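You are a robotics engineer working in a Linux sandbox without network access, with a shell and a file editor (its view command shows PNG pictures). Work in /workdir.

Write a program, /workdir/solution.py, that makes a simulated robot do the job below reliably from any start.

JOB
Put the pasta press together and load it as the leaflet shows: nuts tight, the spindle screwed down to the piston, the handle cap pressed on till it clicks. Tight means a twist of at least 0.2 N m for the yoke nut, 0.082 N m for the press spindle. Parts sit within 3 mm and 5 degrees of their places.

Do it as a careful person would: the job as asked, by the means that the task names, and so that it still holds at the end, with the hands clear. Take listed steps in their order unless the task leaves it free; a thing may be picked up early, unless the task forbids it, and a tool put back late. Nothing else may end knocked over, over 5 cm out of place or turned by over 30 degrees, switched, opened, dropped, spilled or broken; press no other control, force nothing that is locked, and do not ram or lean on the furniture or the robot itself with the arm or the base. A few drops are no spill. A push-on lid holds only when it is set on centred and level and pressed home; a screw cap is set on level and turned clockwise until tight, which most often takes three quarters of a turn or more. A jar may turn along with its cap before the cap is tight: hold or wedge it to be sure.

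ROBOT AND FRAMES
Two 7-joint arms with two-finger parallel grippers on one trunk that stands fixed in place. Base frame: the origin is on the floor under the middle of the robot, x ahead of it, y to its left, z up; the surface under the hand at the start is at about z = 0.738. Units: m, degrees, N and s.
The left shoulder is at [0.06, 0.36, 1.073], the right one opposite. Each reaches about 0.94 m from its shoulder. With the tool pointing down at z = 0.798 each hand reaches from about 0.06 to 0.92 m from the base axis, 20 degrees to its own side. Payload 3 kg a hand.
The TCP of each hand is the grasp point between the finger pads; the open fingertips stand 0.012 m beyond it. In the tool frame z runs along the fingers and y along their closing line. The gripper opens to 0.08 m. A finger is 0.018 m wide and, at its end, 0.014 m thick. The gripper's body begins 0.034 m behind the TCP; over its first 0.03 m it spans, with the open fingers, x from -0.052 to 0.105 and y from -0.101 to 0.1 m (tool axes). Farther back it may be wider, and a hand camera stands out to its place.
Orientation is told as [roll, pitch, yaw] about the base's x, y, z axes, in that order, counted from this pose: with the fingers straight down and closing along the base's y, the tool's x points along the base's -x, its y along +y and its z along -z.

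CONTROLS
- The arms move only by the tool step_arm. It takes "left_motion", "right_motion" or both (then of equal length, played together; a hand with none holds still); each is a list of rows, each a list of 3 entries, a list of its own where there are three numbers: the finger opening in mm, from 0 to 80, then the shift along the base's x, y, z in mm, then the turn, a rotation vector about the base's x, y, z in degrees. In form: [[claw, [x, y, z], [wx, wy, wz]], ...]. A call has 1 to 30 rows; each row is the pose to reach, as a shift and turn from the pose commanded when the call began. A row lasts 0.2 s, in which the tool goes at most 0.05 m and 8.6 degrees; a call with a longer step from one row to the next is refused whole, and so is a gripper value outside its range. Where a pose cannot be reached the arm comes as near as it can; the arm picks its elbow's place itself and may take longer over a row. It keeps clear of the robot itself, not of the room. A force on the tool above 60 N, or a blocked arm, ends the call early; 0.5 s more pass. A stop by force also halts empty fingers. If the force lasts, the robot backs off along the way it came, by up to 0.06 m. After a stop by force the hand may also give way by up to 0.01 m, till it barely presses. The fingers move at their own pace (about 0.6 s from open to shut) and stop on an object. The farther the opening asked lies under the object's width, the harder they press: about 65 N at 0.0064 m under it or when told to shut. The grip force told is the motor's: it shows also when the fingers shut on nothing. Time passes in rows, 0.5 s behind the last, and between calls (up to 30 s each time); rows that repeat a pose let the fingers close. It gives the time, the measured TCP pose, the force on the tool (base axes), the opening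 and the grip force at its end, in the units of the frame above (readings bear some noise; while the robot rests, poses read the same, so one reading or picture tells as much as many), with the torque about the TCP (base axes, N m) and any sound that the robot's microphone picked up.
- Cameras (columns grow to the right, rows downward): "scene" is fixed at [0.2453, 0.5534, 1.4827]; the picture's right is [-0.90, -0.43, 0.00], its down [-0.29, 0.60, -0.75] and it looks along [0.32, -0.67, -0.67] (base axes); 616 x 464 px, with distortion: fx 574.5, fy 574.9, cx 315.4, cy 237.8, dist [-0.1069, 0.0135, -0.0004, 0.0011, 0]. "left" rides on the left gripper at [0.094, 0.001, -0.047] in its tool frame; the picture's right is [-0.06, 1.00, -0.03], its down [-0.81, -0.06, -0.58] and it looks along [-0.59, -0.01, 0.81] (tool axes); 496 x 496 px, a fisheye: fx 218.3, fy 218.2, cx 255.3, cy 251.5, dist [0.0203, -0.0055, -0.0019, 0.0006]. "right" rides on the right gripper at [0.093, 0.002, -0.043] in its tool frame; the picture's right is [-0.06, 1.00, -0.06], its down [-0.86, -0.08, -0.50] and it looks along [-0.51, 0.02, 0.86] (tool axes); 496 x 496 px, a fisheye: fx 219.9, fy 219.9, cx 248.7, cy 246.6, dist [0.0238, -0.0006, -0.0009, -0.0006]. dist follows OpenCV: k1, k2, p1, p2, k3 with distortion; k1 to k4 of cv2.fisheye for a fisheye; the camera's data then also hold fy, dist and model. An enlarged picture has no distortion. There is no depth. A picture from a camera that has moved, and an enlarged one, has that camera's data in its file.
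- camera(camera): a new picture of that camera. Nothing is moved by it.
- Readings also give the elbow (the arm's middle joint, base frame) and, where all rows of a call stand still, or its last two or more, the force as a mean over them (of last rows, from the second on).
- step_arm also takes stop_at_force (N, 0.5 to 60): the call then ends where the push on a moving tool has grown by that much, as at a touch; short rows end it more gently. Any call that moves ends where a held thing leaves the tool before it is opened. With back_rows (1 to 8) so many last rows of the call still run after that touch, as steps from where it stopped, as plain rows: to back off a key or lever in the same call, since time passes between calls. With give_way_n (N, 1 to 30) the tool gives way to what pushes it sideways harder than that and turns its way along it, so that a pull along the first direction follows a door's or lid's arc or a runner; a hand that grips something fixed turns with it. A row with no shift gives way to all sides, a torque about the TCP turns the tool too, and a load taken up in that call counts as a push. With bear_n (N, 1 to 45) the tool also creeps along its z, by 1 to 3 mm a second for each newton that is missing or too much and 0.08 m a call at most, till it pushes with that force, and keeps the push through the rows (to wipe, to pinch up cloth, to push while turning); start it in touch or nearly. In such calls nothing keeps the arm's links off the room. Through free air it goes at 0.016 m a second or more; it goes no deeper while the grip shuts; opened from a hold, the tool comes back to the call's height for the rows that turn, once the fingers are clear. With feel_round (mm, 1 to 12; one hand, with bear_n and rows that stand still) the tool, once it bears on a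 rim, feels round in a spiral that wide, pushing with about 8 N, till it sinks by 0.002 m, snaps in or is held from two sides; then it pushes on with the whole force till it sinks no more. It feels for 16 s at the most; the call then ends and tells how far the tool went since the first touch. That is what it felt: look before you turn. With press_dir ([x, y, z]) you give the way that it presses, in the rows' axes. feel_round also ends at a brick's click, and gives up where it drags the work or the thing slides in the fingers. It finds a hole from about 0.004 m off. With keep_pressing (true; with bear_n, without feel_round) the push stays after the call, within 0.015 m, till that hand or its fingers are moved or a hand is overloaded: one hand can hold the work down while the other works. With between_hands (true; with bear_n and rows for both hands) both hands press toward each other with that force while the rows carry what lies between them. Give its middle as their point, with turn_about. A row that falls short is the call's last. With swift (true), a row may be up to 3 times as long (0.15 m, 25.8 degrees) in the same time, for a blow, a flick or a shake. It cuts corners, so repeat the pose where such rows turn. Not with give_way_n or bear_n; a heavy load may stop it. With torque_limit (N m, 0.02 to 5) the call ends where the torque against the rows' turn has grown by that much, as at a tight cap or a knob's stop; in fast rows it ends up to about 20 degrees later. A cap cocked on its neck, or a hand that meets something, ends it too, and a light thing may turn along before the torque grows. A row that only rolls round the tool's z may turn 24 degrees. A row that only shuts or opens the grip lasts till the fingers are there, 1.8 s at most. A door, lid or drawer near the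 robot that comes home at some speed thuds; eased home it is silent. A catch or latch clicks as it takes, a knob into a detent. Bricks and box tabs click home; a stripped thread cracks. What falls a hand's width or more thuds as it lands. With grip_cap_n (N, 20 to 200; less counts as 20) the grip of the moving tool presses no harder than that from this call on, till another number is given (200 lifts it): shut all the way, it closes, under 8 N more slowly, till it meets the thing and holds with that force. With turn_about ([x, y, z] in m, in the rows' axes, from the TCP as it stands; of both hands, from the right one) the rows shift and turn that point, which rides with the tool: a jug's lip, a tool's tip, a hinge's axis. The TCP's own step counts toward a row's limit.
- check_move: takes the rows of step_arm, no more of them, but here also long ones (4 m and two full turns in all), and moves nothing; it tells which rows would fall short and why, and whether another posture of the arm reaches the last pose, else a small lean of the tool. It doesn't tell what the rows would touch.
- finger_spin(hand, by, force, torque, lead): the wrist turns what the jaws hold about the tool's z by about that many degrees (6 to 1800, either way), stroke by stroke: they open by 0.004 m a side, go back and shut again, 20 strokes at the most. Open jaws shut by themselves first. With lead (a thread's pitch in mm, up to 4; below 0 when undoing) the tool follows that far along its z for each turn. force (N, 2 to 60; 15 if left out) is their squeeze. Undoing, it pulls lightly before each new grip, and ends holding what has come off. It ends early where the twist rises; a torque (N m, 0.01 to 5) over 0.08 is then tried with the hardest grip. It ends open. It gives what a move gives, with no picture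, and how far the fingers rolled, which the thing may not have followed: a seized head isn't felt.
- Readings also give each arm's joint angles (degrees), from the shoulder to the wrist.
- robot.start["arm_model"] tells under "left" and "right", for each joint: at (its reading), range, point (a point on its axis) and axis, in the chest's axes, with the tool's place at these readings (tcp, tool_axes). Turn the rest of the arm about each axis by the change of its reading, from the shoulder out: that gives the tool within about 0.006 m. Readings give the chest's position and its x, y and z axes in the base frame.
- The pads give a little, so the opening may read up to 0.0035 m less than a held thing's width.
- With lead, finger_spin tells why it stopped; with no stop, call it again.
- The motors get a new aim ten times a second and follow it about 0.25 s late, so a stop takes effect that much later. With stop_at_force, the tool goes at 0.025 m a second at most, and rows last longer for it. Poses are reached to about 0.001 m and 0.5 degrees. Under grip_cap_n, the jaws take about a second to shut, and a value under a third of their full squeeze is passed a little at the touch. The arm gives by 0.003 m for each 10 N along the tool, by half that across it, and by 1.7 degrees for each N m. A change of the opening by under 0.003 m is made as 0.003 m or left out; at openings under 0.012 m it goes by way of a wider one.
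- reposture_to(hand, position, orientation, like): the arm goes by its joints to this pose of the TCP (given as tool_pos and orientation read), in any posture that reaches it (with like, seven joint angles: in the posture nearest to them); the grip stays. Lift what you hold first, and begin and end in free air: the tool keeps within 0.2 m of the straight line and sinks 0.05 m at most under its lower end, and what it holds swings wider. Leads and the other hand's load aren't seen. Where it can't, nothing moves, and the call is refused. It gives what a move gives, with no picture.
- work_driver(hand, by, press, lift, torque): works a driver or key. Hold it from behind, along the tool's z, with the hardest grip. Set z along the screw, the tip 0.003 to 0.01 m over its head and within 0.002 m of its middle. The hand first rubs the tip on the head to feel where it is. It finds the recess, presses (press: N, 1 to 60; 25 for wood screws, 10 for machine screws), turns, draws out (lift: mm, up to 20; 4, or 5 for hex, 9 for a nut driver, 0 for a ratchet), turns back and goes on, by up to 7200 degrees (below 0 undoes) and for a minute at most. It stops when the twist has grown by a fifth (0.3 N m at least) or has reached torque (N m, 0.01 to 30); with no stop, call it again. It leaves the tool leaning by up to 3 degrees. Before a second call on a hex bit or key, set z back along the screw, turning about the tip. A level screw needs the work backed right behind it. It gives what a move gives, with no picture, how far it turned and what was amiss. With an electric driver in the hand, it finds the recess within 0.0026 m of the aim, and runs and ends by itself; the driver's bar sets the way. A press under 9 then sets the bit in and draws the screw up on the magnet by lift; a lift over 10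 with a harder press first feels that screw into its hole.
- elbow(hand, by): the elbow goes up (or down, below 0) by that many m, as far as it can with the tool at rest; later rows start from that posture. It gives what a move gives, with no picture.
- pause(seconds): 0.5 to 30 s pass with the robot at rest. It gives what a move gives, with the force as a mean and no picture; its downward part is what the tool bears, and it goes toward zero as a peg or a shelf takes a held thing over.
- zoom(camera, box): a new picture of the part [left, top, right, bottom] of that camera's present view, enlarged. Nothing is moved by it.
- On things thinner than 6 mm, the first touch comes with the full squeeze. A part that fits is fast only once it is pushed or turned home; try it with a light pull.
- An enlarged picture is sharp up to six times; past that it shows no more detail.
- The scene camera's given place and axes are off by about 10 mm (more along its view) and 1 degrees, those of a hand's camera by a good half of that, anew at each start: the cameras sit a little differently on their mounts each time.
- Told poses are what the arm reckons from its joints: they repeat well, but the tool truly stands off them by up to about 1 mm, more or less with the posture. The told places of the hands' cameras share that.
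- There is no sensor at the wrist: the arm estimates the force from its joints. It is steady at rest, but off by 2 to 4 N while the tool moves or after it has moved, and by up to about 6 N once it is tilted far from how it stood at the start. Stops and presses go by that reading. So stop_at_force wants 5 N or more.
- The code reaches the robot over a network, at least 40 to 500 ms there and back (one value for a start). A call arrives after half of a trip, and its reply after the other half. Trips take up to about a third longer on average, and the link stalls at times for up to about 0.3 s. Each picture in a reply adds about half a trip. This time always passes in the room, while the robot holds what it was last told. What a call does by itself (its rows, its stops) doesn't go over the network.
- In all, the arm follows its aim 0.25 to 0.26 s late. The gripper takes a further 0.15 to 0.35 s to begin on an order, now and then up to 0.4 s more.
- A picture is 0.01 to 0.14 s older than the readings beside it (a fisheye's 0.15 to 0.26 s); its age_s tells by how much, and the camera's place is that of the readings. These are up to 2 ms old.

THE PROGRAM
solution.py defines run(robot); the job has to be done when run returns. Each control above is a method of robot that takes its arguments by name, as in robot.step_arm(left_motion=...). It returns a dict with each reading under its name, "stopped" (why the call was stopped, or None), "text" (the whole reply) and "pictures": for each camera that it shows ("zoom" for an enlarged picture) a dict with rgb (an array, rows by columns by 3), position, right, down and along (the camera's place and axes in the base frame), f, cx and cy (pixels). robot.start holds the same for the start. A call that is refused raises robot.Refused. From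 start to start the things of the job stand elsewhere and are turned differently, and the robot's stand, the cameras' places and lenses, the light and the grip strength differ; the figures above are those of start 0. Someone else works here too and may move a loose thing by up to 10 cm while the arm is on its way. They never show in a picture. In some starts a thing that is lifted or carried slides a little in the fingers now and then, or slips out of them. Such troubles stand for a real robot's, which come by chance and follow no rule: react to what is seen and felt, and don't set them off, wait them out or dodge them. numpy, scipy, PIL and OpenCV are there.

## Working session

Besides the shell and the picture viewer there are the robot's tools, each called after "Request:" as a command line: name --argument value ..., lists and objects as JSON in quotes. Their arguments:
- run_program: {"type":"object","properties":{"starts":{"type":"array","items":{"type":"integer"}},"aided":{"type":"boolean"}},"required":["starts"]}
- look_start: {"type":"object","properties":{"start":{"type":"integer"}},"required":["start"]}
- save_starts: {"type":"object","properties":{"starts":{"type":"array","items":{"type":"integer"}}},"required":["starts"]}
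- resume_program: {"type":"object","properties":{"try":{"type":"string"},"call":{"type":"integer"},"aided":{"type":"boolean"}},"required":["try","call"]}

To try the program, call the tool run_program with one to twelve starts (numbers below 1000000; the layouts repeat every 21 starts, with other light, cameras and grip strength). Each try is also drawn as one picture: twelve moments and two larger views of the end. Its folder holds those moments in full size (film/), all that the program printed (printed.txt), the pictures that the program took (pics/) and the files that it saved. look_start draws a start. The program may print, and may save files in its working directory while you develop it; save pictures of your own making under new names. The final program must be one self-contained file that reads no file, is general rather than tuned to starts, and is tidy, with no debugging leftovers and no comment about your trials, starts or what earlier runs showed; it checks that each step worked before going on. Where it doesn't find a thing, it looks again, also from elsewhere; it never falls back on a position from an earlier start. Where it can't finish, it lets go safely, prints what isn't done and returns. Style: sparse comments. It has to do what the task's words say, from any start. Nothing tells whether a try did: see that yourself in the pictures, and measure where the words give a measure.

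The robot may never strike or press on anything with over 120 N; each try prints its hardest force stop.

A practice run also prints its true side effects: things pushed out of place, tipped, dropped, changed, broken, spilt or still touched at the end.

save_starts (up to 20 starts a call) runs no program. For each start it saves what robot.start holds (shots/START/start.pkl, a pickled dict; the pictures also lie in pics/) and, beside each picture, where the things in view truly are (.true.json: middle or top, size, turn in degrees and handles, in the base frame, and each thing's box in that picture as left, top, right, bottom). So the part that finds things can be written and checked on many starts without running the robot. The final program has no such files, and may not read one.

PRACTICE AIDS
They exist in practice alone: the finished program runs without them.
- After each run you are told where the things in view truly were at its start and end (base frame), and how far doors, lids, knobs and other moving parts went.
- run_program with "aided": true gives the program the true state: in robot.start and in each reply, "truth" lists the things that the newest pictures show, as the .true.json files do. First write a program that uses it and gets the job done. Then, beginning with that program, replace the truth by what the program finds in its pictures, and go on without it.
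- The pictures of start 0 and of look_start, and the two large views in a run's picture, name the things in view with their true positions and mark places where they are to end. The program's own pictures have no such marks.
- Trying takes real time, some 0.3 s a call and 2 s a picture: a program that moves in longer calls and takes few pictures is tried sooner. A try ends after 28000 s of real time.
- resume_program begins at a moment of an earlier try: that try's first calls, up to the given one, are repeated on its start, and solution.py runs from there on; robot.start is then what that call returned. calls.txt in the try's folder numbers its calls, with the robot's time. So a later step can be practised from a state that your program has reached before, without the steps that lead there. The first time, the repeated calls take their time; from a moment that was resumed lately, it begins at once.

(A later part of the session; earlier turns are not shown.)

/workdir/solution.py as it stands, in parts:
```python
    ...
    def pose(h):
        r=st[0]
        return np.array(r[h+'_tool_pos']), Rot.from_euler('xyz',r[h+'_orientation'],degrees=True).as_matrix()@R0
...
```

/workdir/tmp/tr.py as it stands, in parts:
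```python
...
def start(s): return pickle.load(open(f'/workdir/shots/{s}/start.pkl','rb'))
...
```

View /workdir/tmp/a.png

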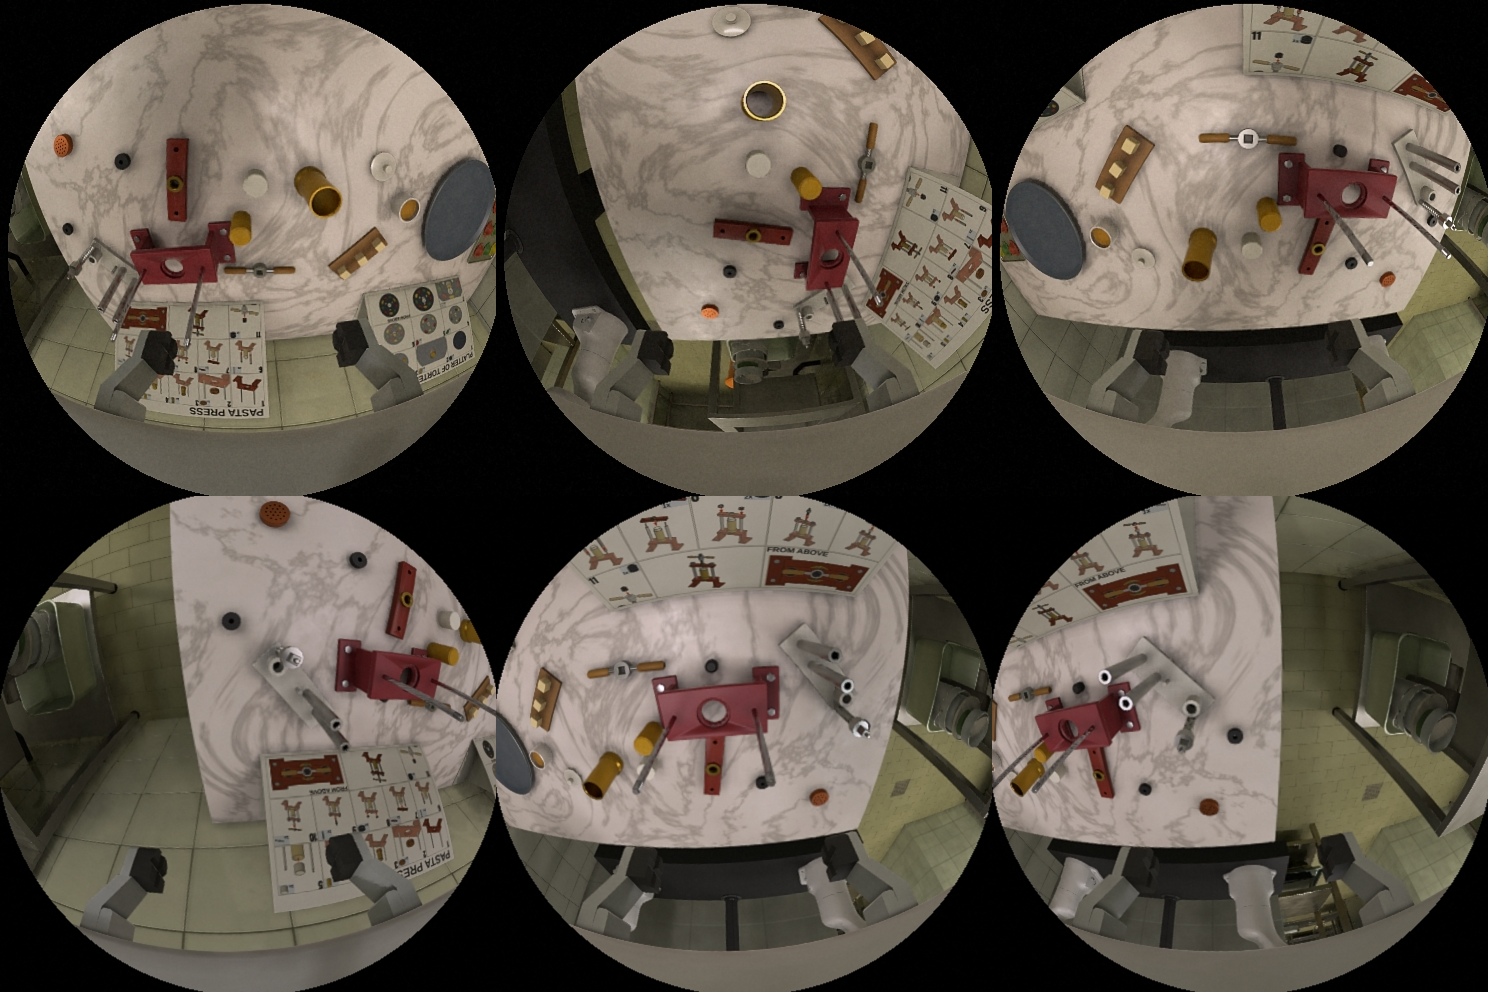

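```bash
cd /workdir && mkdir -p src && cat > src/a_base.py <<'E'
"""Assembles and loads the pasta press, guided by the two hand cameras and by touch."""
import itertools

import cv2
import numpy as np
from scipy import ndimage
from scipy.optimize import least_squares
from scipy.spatial.transform import Rotation

MM = 0.001
UP = np.array([0.0, 0.0, 1.0])
FINGERS_DOWN = np.diag([-1.0, 1.0, -1.0])


class Trouble(Exception):
    """A step did not work out."""


def unit(v):
    return v / np.maximum(np.linalg.norm(v, axis=-1, keepdims=True), 1e-12)


def turn(rotvec):
    return Rotation.from_rotvec(np.asarray(rotvec, float), degrees=True).as_matrix()


def turn_of(matrix):
    return Rotation.from_matrix(matrix).as_rotvec(degrees=True)


def yawed(angle):
    return turn([0, 0, angle])


def heading(v):
    return float(np.degrees(np.arctan2(v[1], v[0])))


def wrap(angle, period=360.0):
    return (angle + period / 2) % period - period / 2


def at_height(p, z):
    return np.array([p[0], p[1], z])


def apart(p, q):
    return float(np.hypot(p[0] - q[0], p[1] - q[1]))


# ---------------------------------------------------------------- pictures

class View:
    """A picture of a hand camera; mount corrects the told camera pose (shift, turn)."""

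    def __init__(self, picture, mount):
        self.rgb = np.ascontiguousarray(picture['rgb'])
        self.told_pos = np.array(picture['position'], float)
        u, _, vt = np.linalg.svd(np.column_stack([picture[k] for k in ('right', 'down', 'along')]))
        self.told_axes = u @ vt
        self.focal = np.array([picture['f'], picture.get('fy') or picture['f']], float)
        self.centre = np.array([picture['cx'], picture['cy']], float)
        self.fisheye = picture.get('model') == 'fisheye'
        if self.fisheye:
            self.lens = np.r_[np.asarray(picture['dist'], float)[::-1], 1.0]
        self.remount(mount)

    def remount(self, mount):
        self.pos = self.told_pos + self.told_axes @ mount[:3]
        self.axes = self.told_axes @ turn(mount[3:])

    def project(self, points):
        p = (points - self.pos) @ self.axes
        if self.fisheye:
            r = np.maximum(np.hypot(p[..., 0], p[..., 1]), 1e-9)
            angle = np.minimum(np.arctan2(r, p[..., 2]), 1.5)
            gain = angle * np.polyval(self.lens, angle ** 2) / r
        else:
            gain = 1 / np.maximum(p[..., 2], 1e-4)
        return p[..., :2] * gain[..., None] * self.focal + self.centre

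    def sees(self, points, past_fingers=True):
        """Whether points lie in the picture and clear of the hand's own outline."""
        px = self.project(points)
        size = np.array(self.rgb.shape[1::-1])
        inside = np.all((px > 2) & (px < size - 3), axis=-1)
        if self.fisheye:
            inside &= np.linalg.norm(px - self.centre, axis=-1) < 0.485 * size[0]
        p = (points - self.pos) @ self.axes
        inside &= p[..., 1] < 0.9 * p[..., 2]
        if past_fingers:
            inside &= (p[..., 1] < 0.25 * p[..., 2]) | (np.abs(p[..., 0]) < 0.28 * p[..., 2])
        return inside

    def sample(self, image, px):
        px = np.asarray(px, np.float32)
        return cv2.remap(image, px[..., 0], px[..., 1], cv2.INTER_LINEAR, borderMode=cv2.BORDER_REPLICATE)


class Grid:
    """Level raster; rows run along x, columns along y."""

    def __init__(self, low, high, step):
        self.low, self.step = np.array(low[:2], float), step
        self.shape = tuple(np.ceil((np.array(high[:2]) - self.low) / step).astype(int))

    def points(self, z):
        return self.place(np.moveaxis(np.indices(self.shape), 0, -1), z)

    def place(self, cells, z):
        xy = self.low + np.asarray(cells) * self.step
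        return np.concatenate([xy, np.broadcast_to(z, xy.shape[:-1])[..., None]], axis=-1)

    def cell(self, points):
        cells = np.rint((np.asarray(points)[..., :2] - self.low) / self.step).astype(int)
        cells = np.clip(cells, 0, np.array(self.shape) - 1)
        return cells[..., 0], cells[..., 1]


def blur(image, sigma):
    return cv2.GaussianBlur(image, (0, 0), sigma)


def peak_offset(before, peak, after):
    return np.clip(0.5 * (before - after) / np.minimum(before - 2 * peak + after, -1e-9), -1, 1)


# ---------------------------------------------------------------- camera calibration

def table_matches(views, height, step, reach):
    """Pairs of table points that two views show with the same grain."""
    middle = np.mean([v.pos for v in views], axis=0)
    grid = Grid(middle - [0.27, 0.36, 0], middle + [0.33, 0.36, 0], step)
    points = grid.points(height)
    half, span = 11, int(np.ceil(reach / step))
    wide = half + span
    maps = []
    for view in views:
        grey = np.log(view.sample(view.rgb, view.project(points)).mean(axis=2, dtype=np.float32) + 10)
        grain = np.clip(blur(grey, 0.9) - blur(grey, 4), -0.06, 0.06)
        steep = unit(view.pos - points)[..., 2] > 0.6
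        maps.append((grain, ndimage.minimum_filter(view.sees(points) & steep, 2 * half + 1)))
    matches = []
    for a, b in itertools.combinations(range(len(views)), 2):
        both = maps[a][1] & maps[b][1]
        cells = []
        for i, j in itertools.product(*(range(wide, n - wide, 2 * half) for n in grid.shape)):
            if not both[i, j]:
                continue
            score = cv2.matchTemplate(maps[b][0][i - wide:i + wide + 1, j - wide:j + wide + 1],
                                      maps[a][0][i - half:i + half + 1, j - half:j + half + 1],
                                      cv2.TM_CCOEFF_NORMED)
            _, best, _, (v, u) = cv2.minMaxLoc(score)
            if best > 0.7 and 0 < u < 2 * span and 0 < v < 2 * span:
                cells.append([i, j, i + u - span + peak_offset(*score[u - 1:u + 2, v]),
                              j + v - span + peak_offset(*score[u, v - 1:v + 2])])
        if cells:
            cells = np.array(cells)
            rays = [(grid.place(c, height) - views[k].pos) @ views[k].axes
                    for k, c in ((a, cells[:, :2]), (b, cells[:, 2:]))]
            matches.append((a, b, *rays))
    return matches


def calibrate(views, height):
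    """The camera's mount and the table's height at which all views agree on the table's grain."""
    def on_table(view, rays, z):
        d = rays @ view.axes.T
        return view.pos[:2] + d[:, :2] * ((z - view.pos[2]) / d[:, 2:])

    def apply(x):
        mount = np.r_[x[:3] * MM, x[3:6] / 10]
        for view in views:
            view.remount(mount)
        return mount, height + x[6] * MM

    def misfit(x, matches):
        _, z = apply(x)
        gaps = [on_table(views[a], p, z) - on_table(views[b], q, z) for a, b, p, q in matches]
        return np.r_[np.concatenate(gaps).ravel() / MM, x / 30]

    x = np.zeros(7)
    for step, reach, scale in ((3, 48, 2.0), (2, 10, 0.7), (1.3, 4, 0.4)):
        matches = table_matches(views, apply(x)[1], step * MM, reach * MM)
        if sum(len(m[2]) for m in matches) < 40:
            raise Trouble('the hand camera sees too little of the table')
        for soft in (4 * scale, scale):
            x = least_squares(misfit, x, loss='cauchy', f_scale=soft, args=(matches,), xtol=1e-4).x
    return (*apply(x), float(np.median(np.abs(misfit(x, matches)))) * MM)
E
cat > tmp/cal.py <<'E'
import sys,pickle,time
exec(open('/workdir/src/a_base.py').read())
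np.set_printoptions(precision=2,suppress=True,linewidth=200)
for run in sys.argv[1:]:
  L=pickle.load(open(f'/workdir/runs/{run}/survey.pkl','rb'))
  for h in ('left','right'):
   for off in (0,-0.5):
    for sub in (range(12),[2,3,4,5,8,9,10,11],[0,3,4,5,6,10,11],[0,1,3,4,5,6,7]):
      V=[View(l[2],np.zeros(6)) for l in L if l[0]==h]
      V=[V[i] for i in sub]
      for v in V: v.centre+=off
      t=time.time(); m,z,e=calibrate(V,0.738)
      l=[l for l in L if l[0]==h][0]; v=View(l[2],m)
      print(run,h,off,len(V),'cam in tool',(v.pos-l[1][0])@l[1][1]*1000,m[3:],round(z,4),round(e*1000,3),round(time.time()-t,1))
E
python3 tmp/cal.py 005_start0 005_start11
```

```text
005_start0 left 0 12 cam in tool [ 90.27   4.64 -44.55] [-0.33  0.4   0.05] 0.7377 0.421 5.8Traceback (most recent call last):
  File "/workdir/tmp/cal.py", line 12, in <module>
    t=time.time(); m,z,e=calibrate(V,0.738)
                         ~~~~~~~~~^^^^^^^^^
  File "<string>", line 186, in calibrate
Trouble: the hand camera sees too little of the table
```

```bash
cd /workdir && cat > tmp/cal2.py <<'E'
import sys,pickle,time
exec(open('/workdir/src/a_base.py').read())
L=pickle.load(open(f'/workdir/runs/005_start0/survey.pkl','rb'))
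V=[View(l[2],np.zeros(6)) for l in L if l[0]=='left']
m,z,e=calibrate(V,0.738)
g=Grid([0.3,-0.25],[0.9,0.4],0.0013); P=g.points(z)
out=[]
for v in [V[i] for i in (3,5,10)]:
    im=v.sample(v.rgb,v.project(P)); grey=np.log(im.mean(axis=2,dtype=np.float32)+10)
    gr=np.clip(blur(grey,0.9)-blur(grey,4),-.06,.06)
    out.append(((gr/0.06*127+128)*v.sees(P)).astype(np.uint8))
cv2.imwrite('/workdir/tmp/a.png',np.hstack(out))
for st,re in ((3,48),(2,10),(1.3,4)):
    print(st,[(a,b,len(p)) for a,b,p,q in table_matches(V,z,st*MM,re*MM)])
E
python3 tmp/cal2.py | cut -c1-700
```

```text
3 [(0, 1, 19), (0, 2, 26), (0, 3, 29), (0, 4, 26), (0, 5, 28), (0, 6, 26), (0, 7, 23), (0, 8, 21), (0, 9, 19), (0, 10, 25), (0, 11, 13), (1, 2, 10), (1, 3, 14), (1, 4, 17), (1, 5, 11), (1, 6, 19), (1, 7, 24), (1, 8, 17), (1, 9, 11), (1, 10, 10), (1, 11, 10), (2, 3, 48), (2, 4, 30), (2, 5, 38), (2, 6, 23), (2, 7, 17), (2, 8, 25), (2, 9, 25), (2, 10, 40), (2, 11, 31), (3, 4, 36), (3, 5, 37), (3, 6, 27), (3, 7, 18), (3, 8, 34), (3, 9, 28), (3, 10, 46), (3, 11, 42), (4, 5, 34), (4, 6, 26), (4, 7, 18), (4, 8, 42), (4, 9, 39), (4, 10, 33), (4, 11, 21), (5, 6, 28), (5, 7, 17), (5, 8, 26), (5, 9, 28), (5, 10, 36), (5, 11, 17), (6, 7, 24), (6, 8, 26), (6, 9, 20), (6, 10, 25), (6, 11, 13), (7, 8, 16),
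2 [(0, 1, 59), (0, 2, 76), (0, 3, 83), (0, 4, 68), (0, 5, 76), (0, 6, 65), (0, 7, 74), (0, 8, 62), (0, 9, 57), (0, 10, 69), (0, 11, 45), (1, 2, 36), (1, 3, 46), (1, 4, 38), (1, 5, 31), (1, 6, 57), (1, 7, 70), (1, 8, 40), (1, 9, 20), (1, 10, 29), (1, 11, 33), (2, 3, 122), (2, 4, 95), (2, 5, 98), (2, 6, 70), (2, 7, 55), (2, 8, 84), (2, 9, 72), (2, 10, 103), (2, 11, 75), (3, 4, 108), (3, 5, 103), (3, 6, 76), (3, 7, 67), (3, 8, 93), (3, 9, 78), (3, 10, 123), (3, 11, 99), (4, 5, 84), (4, 6, 64), (4, 7, 53), (4, 8, 117), (4, 9, 108), (4, 10, 92), (4, 11, 62), (5, 6, 72), (5, 7, 55), (5, 8, 70), (5, 9, 76), (5, 10, 98), (5, 11, 55), (6, 7, 75), (6, 8, 65), (6, 9, 50), (6, 10, 61), (6, 11, 45), (7, 
1.3 [(0, 1, 140), (0, 2, 173), (0, 3, 194), (0, 4, 149), (0, 5, 167), (0, 6, 153), (0, 7, 161), (0, 8, 135), (0, 9, 123), (0, 10, 159), (0, 11, 117), (1, 2, 94), (1, 3, 118), (1, 4, 98), (1, 5, 102), (1, 6, 140), (1, 7, 157), (1, 8, 97), (1, 9, 60), (1, 10, 82), (1, 11, 89), (2, 3, 265), (2, 4, 196), (2, 5, 212), (2, 6, 155), (2, 7, 140), (2, 8, 179), (2, 9, 161), (2, 10, 229), (2, 11, 166), (3, 4, 211), (3, 5, 221), (3, 6, 163), (3, 7, 148), (3, 8, 203), (3, 9, 170), (3, 10, 272), (3, 11, 231), (4, 5, 191), (4, 6, 152), (4, 7, 122), (4, 8, 249), (4, 9, 230), (4, 10, 188), (4, 11, 141), (5, 6, 159), (5, 7, 134), (5, 8, 158), (5, 9, 181), (5, 10, 212), (5, 11, 122), (6, 7, 171), (6, 8, 137), 
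```

View /workdir/tmp/a.png

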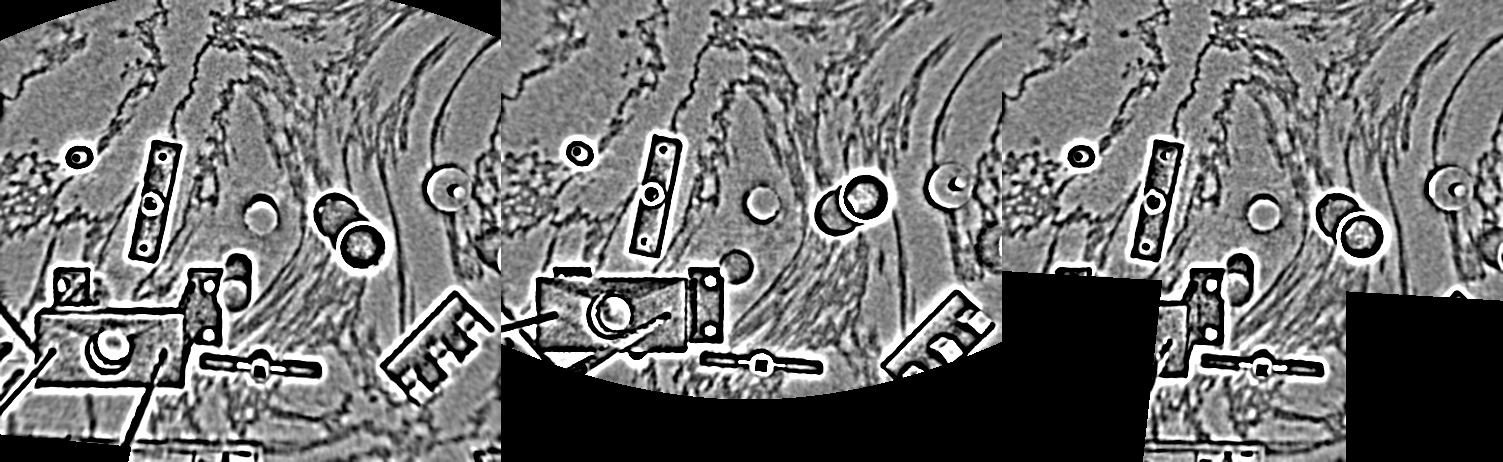

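```bash
cd /workdir && python3 - <<'E'
s=open('src/a_base.py').read()
s=s.replace("""        grain = np.clip(blur(grey, 0.9) - blur(grey, 4), -0.06, 0.06)
        steep = unit(view.pos - points)[..., 2] > 0.6
        maps.append((grain, ndimage.minimum_filter(view.sees(points) & steep, 2 * half + 1)))
""","""        grain = blur(grey, 0.9) - blur(grey, 4)
        plain = view.sees(points) & (unit(view.pos - points)[..., 2] > 0.6)
        if reach < 20 * MM:
            plain &= np.abs(grain) < 0.2
        maps.append((np.clip(grain, -0.06, 0.06), ndimage.minimum_filter(plain, 2 * half + 1)))
""")
s=s.replace("""        return np.r_[np.concatenate(gaps).ravel() / MM, x / 30]""","""        nearer = np.mean([v.told_pos[2] - height for v in views]) / np.mean([v.pos[2] - z for v in views])
        return np.r_[np.concatenate(gaps).ravel() * nearer / MM, x / 30]""")
open('src/a_base.py','w').write(s)
E
sed -i 's/\[2,3,4,5,8,9,10,11\],//' tmp/cal.py; sed -i 's/(0,-0.5)/(0,-0.5,0.5)/' tmp/cal.py; python3 tmp/cal.py 005_start0 005_start11
```

```text
005_start0 left 0 12 cam in tool [ 90.28   4.68 -44.45] [-0.33  0.4   0.04] 0.7376 0.363 4.2
005_start0 left 0 7 cam in tool [ 89.97   4.64 -45.  ] [-0.28  0.41  0.05] 0.738 0.356 1.6
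005_start0 left 0 7 cam in tool [  89.94    4.77 -111.31] [-0.31  0.37  0.05] 0.8045 0.35 1.6
005_start0 left -0.5 12 cam in tool [ 90.55   4.47 -44.28] [-0.24  0.29  0.03] 0.7377 0.379 3.7
005_start0 left -0.5 7 cam in tool [ 90.19   4.42 -44.89] [-0.18  0.3   0.04] 0.7381 0.357 1.6
005_start0 left -0.5 7 cam in tool [  90.19    4.59 -110.27] [-0.21  0.27  0.04] 0.8037 0.355 1.5
005_start0 left 0.5 12 cam in tool [ 90.02   4.9  -44.65] [-0.43  0.5   0.05] 0.7375 0.357 3.7
005_start0 left 0.5 7 cam in tool [ 89.71   4.87 -45.13] [-0.38  0.51  0.05] 0.7379 0.349 1.5
005_start0 left 0.5 7 cam in tool [  89.69    4.92 -107.88] [-0.41  0.49  0.06] 0.8009 0.35 1.5
005_start0 right 0 12 cam in tool [ 91.09   4.19 -44.39] [ 0.26  0.1  -0.35] 0.7378 0.302 3.7
005_start0 right 0 7 cam in tool [ 90.94   4.17 -44.75] [ 0.28  0.1  -0.36] 0.738 0.272 1.6
005_start0 right 0 7 cam in tool [ 90.95   4.17 -43.6 ] [ 0.28  0.09 -0.34] 0.737 0.313 1.4
005_start0 right -0.5 12 cam in tool [ 91.35   3.99 -44.21] [ 0.35 -0.01 -0.36] 0.7379 0.315 3.7
005_start0 right -0.5 7 cam in tool [ 91.18   3.93 -44.58] [ 0.38 -0.   -0.37] 0.7381 0.296 1.6
005_start0 right -0.5 7 cam in tool [ 91.16   3.96 -45.05] [ 0.38 -0.01 -0.35] 0.7387 0.327 1.4
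005_start0 right 0.5 12 cam in tool [ 90.82   4.4  -44.57] [ 0.16  0.2  -0.34] 0.7378 0.294 3.5
005_start0 right 0.5 7 cam in tool [ 90.69   4.39 -44.95] [ 0.19  0.2  -0.35] 0.7379 0.264 1.5
005_start0 right 0.5 7 cam in tool [ 90.66   4.38 -37.06] [ 0.19  0.2  -0.33] 0.7302 0.308 1.4
005_start11 left 0 12 cam in tool [ 88.43   1.03 -48.46] [ 0.24  0.36 -0.09] 0.734 0.329 3.9
005_start11 left 0 7 cam in tool [ 88.18   1.09 -49.06] [ 0.27  0.36 -0.1 ] 0.7347 0.288 1.8
005_start11 left 0 7 cam in tool [ 88.19   1.44 -57.71] [ 0.28  0.32 -0.08] 0.743 0.308 1.5
005_start11 left -0.5 12 cam in tool [ 88.6    0.87 -48.34] [ 0.34  0.25 -0.1 ] 0.734 0.354 3.9
005_start11 left -0.5 7 cam in tool [ 88.35   0.9  -48.97] [ 0.37  0.25 -0.1 ] 0.7347 0.305 1.6
005_start11 left -0.5 7 cam in tool [ 88.38   1.38 -57.41] [ 0.38  0.2  -0.09] 0.7429 0.342 1.4
005_start11 left 0.5 12 cam in tool [ 88.25   1.19 -48.58] [ 0.13  0.47 -0.08] 0.734 0.317 3.9
005_start11 left 0.5 7 cam in tool [ 88.     1.29 -49.14] [ 0.16  0.47 -0.09] 0.7347 0.29 1.7
005_start11 left 0.5 7 cam in tool [ 88.02   1.52 -59.91] [ 0.17  0.44 -0.08] 0.7451 0.302 1.5
005_start11 right 0 12 cam in tool [ 95.41   5.16 -52.53] [ 0.51 -0.36  0.23] 0.7336 0.302 4.1
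005_start11 right 0 7 cam in tool [ 95.36   5.19 -53.02] [ 0.52 -0.35  0.22] 0.734 0.276 1.7
005_start11 right 0 7 cam in tool [ 95.47   5.2  -40.62] [ 0.5  -0.37  0.25] 0.7217 0.406 1.7
005_start11 right -0.5 12 cam in tool [ 95.72   5.05 -52.35] [ 0.59 -0.47  0.22] 0.7337 0.322 4.2
005_start11 right -0.5 7 cam in tool [ 95.6    5.01 -52.9 ] [ 0.61 -0.46  0.2 ] 0.7342 0.297 1.7
005_start11 right -0.5 7 cam in tool [ 95.81   5.14 -43.06] [ 0.59 -0.48  0.23] 0.7244 0.434 1.7
005_start11 right 0.5 12 cam in tool [ 95.12   5.29 -52.7 ] [ 0.43 -0.25  0.25] 0.7335 0.289 4.2
005_start11 right 0.5 7 cam in tool [ 95.14   5.36 -53.12] [ 0.43 -0.25  0.24] 0.7337 0.277 1.6
005_start11 right 0.5 7 cam in tool [ 95.16   5.32 -31.84] [ 0.42 -0.26  0.26] 0.7127 0.375 1.6
```

```bash
cd /workdir && cat > tmp/cal3.py <<'E'
import sys,pickle,time
exec(open('/workdir/src/a_base.py').read())
np.set_printoptions(precision=2,suppress=True,linewidth=200)
for run,h in (('005_start0','left'),('005_start11','right')):
    L=pickle.load(open(f'/workdir/runs/{run}/survey.pkl','rb'))
    V=[View(l[2],np.zeros(6)) for l in L if l[0]==h]
    m,z,e=calibrate(V,0.738)
    M=table_matches(V,z,1.3*MM,4*MM)
    M=[(a,b,V[a].project(p@V[a].axes.T+V[a].pos),V[b].project(q@V[b].axes.T+V[b].pos)) for a,b,p,q in M]
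    th=np.linspace(0,1.4,500); td=th*np.polyval(V[0].lens,th**2)
    def ray(px,k):
        d=(px-V[0].centre-k[:2])/(V[0].focal*(1+k[2:4]/1000)); r=np.linalg.norm(d,axis=1); a=np.interp(r*(1+k[4]/1000*r*r),td,th)
        return np.c_[d/r[:,None]*np.sin(a)[:,None],np.cos(a)]
    for wk,wp in ((100,100),(0.01,100),(100,1),(0.01,1)):
        def f(x):
            mo=m+np.r_[x[:3]*MM,x[3:6]/10]; zz=z+x[6]*MM; k=x[7:12]; P=x[12:].reshape(-1,6)
            for v,p in zip(V,P):
                v.remount(mo); v.pos=v.pos+p[:3]*MM; v.axes=turn(p[3:]/10)@v.axes
            def ot(v,px):
                d=ray(px,k)@v.axes.T; return v.pos[:2]+d[:,:2]*((zz-v.pos[2])/d[:,2:])
            n=0.37/np.mean([v.pos[2]-zz for v in V])
            return np.r_[np.concatenate([ot(V[a],p)-ot(V[b],q) for a,b,p,q in M]).ravel()/MM*n,k*wk,P.ravel()*wp]
        r=least_squares(f,np.zeros(12+72),loss='soft_l1',f_scale=0.3,max_nfev=15)
        print(run,h,wk,wp,np.median(abs(r.fun)).round(3),r.x[:12])
        if wp==1 and wk<1: print(r.x[12:].reshape(-1,6))
E
python3 tmp/cal3.py
```

```text
005_start0 left 100 100 0.323 [ 0.04  0.01 -0.08 -0.01  0.11 -0.07 -0.06  0.06  0.    0.31 -0.02  0.04]
005_start0 left 0.01 100 0.313 [ 0.24 -0.17 -0.48 -0.41  1.2  -0.03 -0.2   0.55  0.09  1.78  1.38  0.89]
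005_start0 left 100 1 0.29 [-0.04  0.9  -1.24 -0.    0.3  -0.29  1.5   0.    0.    0.42 -0.01  0.  ]
005_start0 left 0.01 1 0.284 [ 0.17  0.59 -2.1  -0.92  1.4  -0.02  1.51  0.56  0.25  3.65  3.39  1.3 ]
[[-0.23  0.04  0.15 -0.42 -0.35  0.12]
 [ 0.06 -0.02 -0.09 -0.38 -0.17 -0.31]
 [ 0.24 -0.12  0.07  0.2  -0.47  0.5 ]
 [-0.14  0.09  0.3   0.03 -0.89 -0.03]
 [ 0.1   0.01 -0.12  0.26 -0.47 -0.29]
 [ 0.06 -0.1  -0.03  0.47 -0.58  0.13]
 [-0.06 -0.18  0.02  0.29 -0.55 -0.03]
 [-0.06  0.03 -0.39 -0.59 -0.3  -0.08]
 [-0.26  0.41  0.05 -0.26 -1.46  0.09]
 [-0.36 -0.19 -0.07  0.17 -0.12 -0.2 ]
 [ 0.35  0.32  0.16 -0.1   0.24 -0.13]
 [ 0.34 -0.1  -0.1   0.13 -1.17  0.29]]
005_start11 right 100 100 0.262 [ 0.03  0.1  -0.05  0.09  0.16  0.04  0.02  0.08  0.    0.   -0.    0.  ]
005_start11 right 0.01 100 0.251 [ 0.07 -0.24 -1.52 -0.59  1.51  0.19 -0.3   0.62  0.13  3.93  3.9   2.08]
005_start11 right 100 1 0.215 [-0.16  0.27 -0.85 -0.06  0.09  0.03  0.54  0.    0.    0.   -0.    0.  ]
005_start11 right 0.01 1 0.216 [-0.16  0.16 -2.43 -0.42  1.44  0.2   1.01  0.5   0.09  4.8   4.67  1.91]
[[ 0.21  0.07  0.27  0.09  0.4  -0.06]
 [-0.43 -0.09 -0.15  0.5   0.15 -0.28]
 [-0.17  0.22  0.17 -1.01  0.1  -0.29]
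 [ 0.36 -0.21  0.36  0.05  0.01  0.24]
 [-0.83 -0.01  0.29 -0.41 -0.46 -0.21]
 [-0.26  0.01  0.33 -0.46 -0.22 -0.02]
 [ 0.43  0.11 -0.58 -0.06  1.5   0.46]
 [-0.03 -0.   -0.49  0.73  0.6  -0.32]
 [ 0.09 -0.11 -0.5   0.25 -0.12  0.04]
 [ 0.02  0.    0.25 -0.16  0.78  0.19]
 [ 0.06 -0.06 -0.28  0.07  0.32  0.12]
 [ 0.09  0.06 -0.09 -0.57 -0.34  0.27]]
```

```bash
cd /workdir && cat > tmp/dv.py <<'E'
import json,glob,cv2,numpy as np
def loadpic(f):
    d=json.load(open(f[:-4]+'.json')); d['rgb']=cv2.imread(f)[...,::-1].copy(); return d
E
cat > tmp/z.py <<'E'
import sys; sys.path.insert(0,'/workdir/tmp')
from dv import *
exec(open('/workdir/src/a_base.py').read())
np.set_printoptions(precision=2,suppress=True,linewidth=200)
F=View(loadpic('/workdir/runs/004_start0/pics/024_left.png'),np.zeros(6))
for n in ('025','026','027'):
    Z=View(loadpic(f'/workdir/runs/004_start0/pics/{n}_zoom.png'),np.zeros(6))
    print(turn_of(F.axes.T@Z.axes),(F.pos-Z.pos)*1000)
    v,u=np.indices((496,496)); d=np.dstack([(u-Z.centre[0])/Z.focal[0],(v-Z.centre[1])/Z.focal[1],np.ones_like(u)])
    P=d@Z.axes.T*0.25+Z.pos
    a=F.sample(F.rgb,F.project(P)).mean(2).astype(np.float32); b=Z.rgb.mean(2).astype(np.float32)
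    k=Z.focal[0]/218
    a=blur(a,k)-blur(a,4*k); b=blur(b,k)-blur(b,4*k)
    for i in range(20,400,120):
        o=[]
        for j in range(20,400,120):
            s=cv2.matchTemplate(a[i-8:i+98,j-8:j+98],b[i:i+90,j:j+90],cv2.TM_CCOEFF_NORMED)
            _,be,_,(x,y)=cv2.minMaxLoc(s)
            if be>.7 and 0<x<16 and 0<y<16: o.append(f"({(x-8+peak_offset(*s[y,x-1:x+2]))/k:.2f},{(y-8+peak_offset(*s[y-1:y+2,x]))/k:.2f})")
            else: o.append('-')
        print(n,o)
E
python3 tmp/z.py; cat runs/004_start0/pics/026_zoom.json
```

```text
[-0.03  0.03 -0.06] [0.  0.  0.1]
025 ['(-0.68,-0.10)', '(-0.84,0.32)', '(-0.53,-0.19)', '(-0.20,-0.17)']
025 ['(-0.50,0.18)', '(-0.38,0.04)', '(-0.27,-0.06)', '(-0.11,-0.16)']
025 ['(-0.39,-0.17)', '(-0.21,0.04)', '(-0.25,0.02)', '(-0.14,0.01)']
025 ['-', '-', '-', '-']
[-0.03  0.03 -0.05] [0.1 0.  0.1]
026 ['(-0.91,-0.11)', '(-1.14,-0.15)', '(-1.27,-0.86)', '-']
026 ['(-0.27,1.51)', '(-0.90,-0.42)', '(-0.81,-0.26)', '(-0.71,-1.26)']
026 ['(-0.76,-0.22)', '(-0.72,0.93)', '(-0.91,1.27)', '(-1.15,-0.63)']
026 ['(-0.45,0.50)', '(-0.96,-0.93)', '(-0.33,0.43)', '(-1.10,-1.43)']
[-0.03  0.04 -0.04] [0.  0.  0.1]
027 ['(-1.71,-0.47)', '-', '(-1.17,-0.95)', '(-2.57,1.59)']
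027 ['(-0.76,-0.30)', '(-0.89,-0.12)', '(-0.96,-0.46)', '(-0.92,-0.91)']
027 ['(-0.95,0.09)', '(-0.69,-0.23)', '(-0.79,-0.65)', '(-0.96,-0.27)']
027 ['(-0.63,-0.06)', '(-0.85,0.26)', '(-0.64,-0.36)', '(-0.32,-0.12)']
{"position": [0.4561, 0.1508, 0.9958], "right": [0.0624, 0.9977, 0.028], "down": [0.8108, -0.067, 0.5816], "along": [0.5821, -0.0136, -0.813], "f": 923.1, "cx": 271.0, "cy": 847.1, "age_s": 0.206}
```

```bash
cd /workdir && cat > src/b_arm.py <<'E'


# ---------------------------------------------------------------- arms

def attitude(yaw, lean=(0, 0, 0)):
    """Tool axes: fingers down, turned by yaw, then leant by a level rotation vector."""
    return turn(lean) @ yawed(yaw) @ FINGERS_DOWN


def lean_of(axes):
    axis = np.cross(-UP, axes[:, 2])
    return unit(axis) * np.degrees(np.arctan2(np.linalg.norm(axis), -axes[2, 2]))


def yaw_of(axes):
    return heading(-(turn(-lean_of(axes)) @ axes)[:, 0])


class Arm:
    """One arm with its gripper and camera; pos and axes follow the commanded pose."""

    def __init__(self, robot, readings, side):
        self.robot, self.readings, self.side = robot, readings, side
        self.sign = 1 if side == 'left' else -1
        self.model = {k: np.array(v, float) for k, v in robot.start['arm_model'][side].items()}
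        self.shoulder = self.model['point'][0] + readings['chest position']
        self.pos, self.axes = self.measured()
        self.settled = 1
        self.claw = 80 * MM
        self.mount = np.zeros(6)
        self.lens = View(robot.start['pictures'][side], self.mount)
        self.bracket = (self.lens.told_pos - self.pos) @ self.axes, self.axes.T @ self.lens.told_axes

    def read(self, name):
        return np.array(self.readings[f'{self.side}_{name}'], float)

    def measured(self):
        spin = Rotation.from_euler('xyz', self.read('orientation'), degrees=True).as_matrix()
        return self.read('tool_pos'), spin @ FINGERS_DOWN

    def call(self, control, **arguments):
        reply = getattr(self.robot, control)(**arguments)
        self.readings.update({k: v for k, v in reply.items() if k != 'pictures'})
        return reply

    def trust_readings(self, share=1.0):
        pos, axes = self.measured()
        pos = pos - self.give()
        self.pos = self.pos + share * (pos - self.pos)
        self.axes = turn(share * turn_of(axes @ self.axes.T)) @ self.axes
        if share == 1.0:
            self.settled = 1

    def give(self):
        force = self.read('contact_force')
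        if np.linalg.norm(force) < 4:
            return np.zeros(3)
        return 0.15 * MM * (force + self.axes[:, 2] * (force @ self.axes[:, 2]))

    def play(self, poses, free=True, **options):
        """Runs (position, axes) rows; free tells that the hand ends up touching nothing."""
        rows = [[self.claw / MM, ((p - self.pos) / MM).tolist(), turn_of(a @ self.axes.T).tolist()] for p, a in poses]
        reply = self.call('step_arm', **{f'{self.side}_motion': rows}, **options)
        self.pos, self.axes = poses[-1]
        astray = np.linalg.norm(self.measured()[0] - self.give() - self.pos) > 3 * MM
        if reply['stopped'] or astray or {'bear_n', 'give_way_n'} & set(options):
            self.trust_readings()
        elif free:
            self.settled = min(self.settled + 1, 6)
            self.trust_readings(1 / self.settled)
        return reply

    def wrist_angle(self, pos, axes):
        """About what the last joint reads in this pose with the elbow up."""
        return wrap(self.sign * (yaw_of(axes) - heading(pos - self.shoulder)) + 45) - 45

    def path(self, start, goal, stride=45 * MM):
        """Rows from one pose to another, turning the way round that the wrist allows."""
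        yaws = [heading(p - self.shoulder) + self.sign * self.wrist_angle(p, a) for p, a in (start, goal)]
        leans = [lean_of(a) for _, a in (start, goal)]
        angle = np.hypot(yaws[1] - yaws[0], 1.3 * np.linalg.norm(leans[1] - leans[0]))
        count = max(1, int(np.ceil(max(np.linalg.norm(goal[0] - start[0]) / stride, angle / 7.8))))
        return [(start[0] + (goal[0] - start[0]) * t,
                 attitude(yaws[0] + (yaws[1] - yaws[0]) * t, leans[0] + (leans[1] - leans[0]) * t))
                for t in np.arange(1, count + 1) / count]

    def move(self, pos, axes=None, stride=45 * MM, rest=0, **options):
        rows = self.path((self.pos, self.axes), (np.array(pos, float), self.axes if axes is None else axes), stride)
        return self.follow(rows + rows[-1:] * rest, **options)

    def follow(self, rows, **options):
        for first in range(0, len(rows), 22):
            reply = self.play(rows[first:first + 22], **options)
            if reply['stopped']:
                break
        return reply

    def set_claw(self, opening, rows=1, **options):
        self.claw = float(np.clip(opening, 0, 80 * MM))
        self.play([(self.pos, self.axes)] * rows, free=False, **options)
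        return float(self.read('opening'))

    def camera_at(self, pos, axes):
        self.lens.told_pos, self.lens.told_axes = pos + axes @ self.bracket[0], axes @ self.bracket[1]
        self.lens.remount(self.mount)
        return self.lens

    def look(self):
        return View(self.call('camera', camera=self.side)['pictures'][self.side], self.mount)

    def zoom(self, centre, radius):
        """An enlarged picture of a ball round a point."""
        lens = self.camera_at(*self.measured())
        sight = unit(centre - lens.pos)
        across = unit(np.cross(lens.axes[:, 1], sight))
        px = lens.project(centre + radius * np.array([across, -across, np.cross(sight, across), np.cross(across, sight)]))
        middle, half = (px.min(axis=0) + px.max(axis=0)) / 2, np.maximum(np.ptp(px, axis=0) / 2, 28)
        size = np.array(lens.rgb.shape[1::-1])
        middle = np.clip(middle, 30, size - 30)
        box = np.r_[np.maximum(middle - half, 0), np.minimum(middle + half, size)]
        reply = self.call('zoom', camera=self.side, box=[int(round(v)) for v in box])
        return View(reply['pictures']['zoom'], self.mount)
E
cat > tmp/x_geo.py <<'E'

import pickle
LOG=open('log.txt','w')
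def log(*a): print(*a,file=LOG,flush=True)
def run(robot):
    np.set_printoptions(precision=4,suppress=True,linewidth=200)
    rd=dict(robot.start); L,R=Arm(robot,rd,'left'),Arm(robot,rd,'right')
    T={}
    for t in robot.start['truth']: T[t['name']+('2' if t['name'] in T else '')]=t
    L.move([0.35,0.45,1.15],attitude(0))
    a=R; s=-1; V=[]
    for p,yaw,lean in (([0.55,0.35,1.06],0,(0,0,0)),([0.72,0.35,1.06],0,(0,0,0)),([0.55,0.08,1.06],70,(0,0,0)),([0.55,0.08,1.06],0,(0,25,0)),([0.55,0.08,1.06],0,(0,-20,0)),([0.55,0.08,1.06],-90,(0,0,0)),([0.55,0.08,1.06],-180,(0,0,0)),([0.72,0.1,1.06],-180,(0,0,0)),([0.5,-0.1,1.06],-90,(25,0,0)),([0.5,-0.1,1.06],-90,(-25,0,0))):
        a.move([p[0],s*p[1],p[2]],attitude(s*yaw,lean))
        for k in range(6):
            m=a.measured(); log(rd['clock'],(m[0]-a.pos)*1000,turn_of(m[1]@a.axes.T).round(2)); a.call('pause',seconds=0.5)
        log()
        V.append(a.look())
        if len(V) in (3,6):
            robot.zoom(camera='right',box=[130,50,380,300])
    a.mount,z,e=calibrate(V,0.738); log(a.mount,z,e)
    out={'mount':a.mount,'z':z,'T':T,'views':{}}
    def shot(n,c,r):
        v=a.zoom(np.array(c),r); out['views'].setdefault(n,[]).append(v.__dict__)
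    stand=np.array([0.675,-0.10,0.81])
    for n,t in T.items():
        if n.endswith('2') or not any(k in n for k in ('press','yoke','die','dough','cap')) or 'leaflet' in n: continue
        c=np.array(t['centre']); r=np.linalg.norm(t['size'][1:]+[0])*0.62
        if 'yoke' in n.split()[-1] or 'handle' in n.split()[-1]: r=0.085
        for back in (0.0,0.22):
            d=unit(at_height(c-a.shoulder,0)); dist=min(apart(c,a.shoulder),0.76)-back
            a.move(at_height(a.shoulder+d*dist,1.02),attitude(heading(d)),rest=8)
            shot(n,c,r)
            if r>0.07:
                shot(n,c+UP*t['size'][2]*0.33,0.03)
                if 'spindle' in n: shot(n,c-UP*t['size'][2]*0.3,0.035)
    for p,yaw in (([0.45,-0.1,1.02],0),([0.62,-0.1,1.02],0),([0.72,-0.1,1.05],170),([0.675,-0.12,1.05],90)):
        a.move(p,attitude(yaw),rest=8)
        shot('stand',stand,0.14); shot('stand',stand,0.04); shot('stand',stand+UP*0.15,0.08)
    pickle.dump(out,open('geo.pkl','wb'))
E
cat src/a_base.py src/b_arm.py tmp/x_geo.py > solution.py
```

```text
(no output)
```

Request:
run_program --starts '[1]' --aided true

```text
start 1: the program ran to its end; ended at 203 s after 150 calls; force stops 0; side effects: none; picture: runs/006_start1/film.png
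truly, at the start (base frame, m): bronze die middle [0.5, -0.269, 0.746], turned -131.0 degrees; press barrel middle [0.912, 0.114, 0.786], turned -143.0 degrees; roll of stiff dough middle [0.674, 0.139, 0.772], turned -152.0 degrees; press piston middle [0.754, 0.023, 0.756], turned 110.0 degrees; press pillar middle [0.737, -0.249, 0.813], turned 84.0 degrees; press pillar middle [0.75, -0.286, 0.813], turned -13.0 degrees; press yoke middle [0.505, -0.129, 0.751], turned -50.0 degrees; press handle middle [0.599, -0.357, 0.746], turned 67.0 degrees; yoke nut middle [0.557, 0.108, 0.746], turned -110.0 degrees; yoke nut middle [0.605, -0.463, 0.746], turned -139.0 degrees; press spindle middle [0.711, -0.332, 0.809], turned -160.0 degrees; handle cap middle [0.521, -0.324, 0.748], turned -177.0 degrees
truly, at the end (base frame, m): bronze die middle [0.5, -0.269, 0.746], turned -131.0 degrees; press barrel middle [0.912, 0.114, 0.786], turned -143.0 degrees; roll of stiff dough middle [0.674, 0.139, 0.772], turned -152.0 degrees; press piston middle [0.754, 0.023, 0.756], turned 110.0 degrees; press pillar middle [0.737, -0.249, 0.813], turned 84.0 degrees; press pillar middle [0.75, -0.286, 0.813], turned -13.0 degrees; press yoke middle [0.505, -0.129, 0.751], turned -50.0 degrees; press handle middle [0.599, -0.357, 0.746], turned 67.0 degrees; yoke nut middle [0.557, 0.108, 0.746], turned -110.0 degrees; yoke nut middle [0.605, -0.463, 0.746], turned -139.0 degrees; press spindle middle [0.711, -0.332, 0.809], turned -160.0 degrees; handle cap middle [0.521, -0.324, 0.748], turned -177.0 degrees; peg board middle [0.737, -0.299, 0.758], turned -102.0 degrees; pasta press leaflet middle [0.928, -0.265, 0.861], turned -97.0 degrees; sauce pot lid middle [0.61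, 0.192, 0.752], turned -111.0 degrees
```

```bash
cd /workdir; head -36 runs/*_start1/log.txt; tail -1 runs/*_start1/log.txt
```

```text
4.1 [-0.15  0.15  0.15] [0.  0.1 0. ]
5.2 [-0.25 -0.05 -0.95] [-0.  -0.1  0. ]
6.4 [-0.25 -0.05 -0.95] [-0.  -0.1  0. ]
7.5 [-0.25 -0.05 -0.95] [-0.  -0.1  0. ]
8.7 [-0.25 -0.05 -0.95] [-0.  -0.1  0. ]
9.8 [-0.25 -0.05 -0.95] [-0.  -0.1  0. ]

13.4 [-0.3333 -0.2667  0.4667] [0. 0. 0.]
14.6 [-0.4333 -0.1667  0.4667] [0. 0. 0.]
15.7 [-0.4333 -0.1667  0.4667] [0. 0. 0.]
16.9 [-0.4333 -0.1667  0.4667] [0. 0. 0.]
18.1 [-0.4333 -0.1667  0.4667] [0. 0. 0.]
19.2 [-0.4333 -0.1667  0.4667] [0. 0. 0.]

23.8 [ 0.075 -0.45  -0.375] [ 0.12 -0.12  0.07]
25.0 [ 0.175 -0.45  -0.175] [ 0.12 -0.12  0.07]
26.1 [ 0.175 -0.45  -0.275] [ 0.12 -0.12  0.07]
27.3 [ 0.175 -0.45  -0.275] [ 0.12 -0.12  0.07]
28.4 [ 0.175 -0.45  -0.275] [ 0.12 -0.12  0.07]
29.6 [ 0.175 -0.45  -0.275] [ 0.12 -0.12  0.07]

33.9 [ 0.72 -0.48 -0.56] [ 0.15 -0.24  0.17]
35.0 [ 0.72 -0.58 -0.46] [ 0.05 -0.24 -0.09]
36.2 [ 0.72 -0.58 -0.46] [ 0.05 -0.24 -0.09]
37.3 [ 0.72 -0.58 -0.46] [ 0.05 -0.24 -0.09]
38.5 [ 0.72 -0.58 -0.46] [ 0.05 -0.24 -0.09]
39.6 [ 0.72 -0.58 -0.46] [ 0.05 -0.24 -0.09]

44.1 [-0.5833  0.3333  0.0833] [ 0.08 -0.08 -0.22]
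45.3 [ 0.2167 -0.1667 -0.3167] [ 0.08 -0.08 -0.22]
46.4 [ 0.2167 -0.1667 -0.3167] [ 0.08 -0.08 -0.22]
47.6 [ 0.2167 -0.1667 -0.3167] [ 0.08 -0.08 -0.22]
48.8 [ 0.2167 -0.1667 -0.3167] [ 0.08 -0.08 -0.22]
49.9 [ 0.2167 -0.1667 -0.3167] [ 0.08 -0.08 -0.22]

54.5 [-0.0833  0.0833 -0.25  ] [ 0.08 -0.08  0.17]
[ 0.0009  0.0016  0.0039 -0.4999  0.6882 -0.7538] 0.7382715037573458 0.0003833640687952915
```

```bash
cd /workdir && cat >> tmp/dv.py <<'E'
def tile(ims,cols,size=None):
    if size: ims=[cv2.resize(i,(size,size),interpolation=cv2.INTER_AREA) for i in ims]
    H=max(i.shape[0] for i in ims); W=max(i.shape[1] for i in ims)
    ims=[np.pad(i,((0,H-i.shape[0]),(0,W-i.shape[1]),(0,0))) for i in ims]
    while len(ims)%cols: ims.append(ims[0]*0)
    return np.vstack([np.hstack(ims[k:k+cols]) for k in range(0,len(ims),cols)])
def save(n,im): cv2.imwrite(f'/workdir/tmp/{n}.png',im[...,::-1])
def mkview(cls,d):
    v=cls.__new__(cls); v.__dict__.update(d); return v
E
python3 - <<'E'
import sys,pickle; sys.path.insert(0,'/workdir/tmp')
from dv import *
G=pickle.load(open('/workdir/runs/006_start1/geo.pkl','rb'))
print({k:[round(v['focal'][0]) for v in x] for k,x in G['views'].items()})
V=G['views']
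save('a',tile([v['rgb'] for k in ('press spindle','bronze die','yoke nut','handle cap') for v in V[k]],4,440))
save('b',tile([v['rgb'] for k in ('stand',) for v in V[k]],4,440))
E
```

```text
{'bronze die': [1741, 1850], 'press barrel': [1391, 1624], 'roll of stiff dough': [1509, 1850], 'press piston': [1850, 1850], 'press pillar': [718, 1755, 1132, 1773], 'press yoke': [793, 1759, 1221, 1850], 'press handle': [795, 1744, 1239, 1850], 'yoke nut': [1741, 1850], 'press spindle': [770, 1777, 1770, 1218, 1792, 1850], 'handle cap': [1741, 1850], 'stand': [620, 1850, 613, 452, 1741, 429, 475, 1830, 515, 432, 1726, 485]}
```

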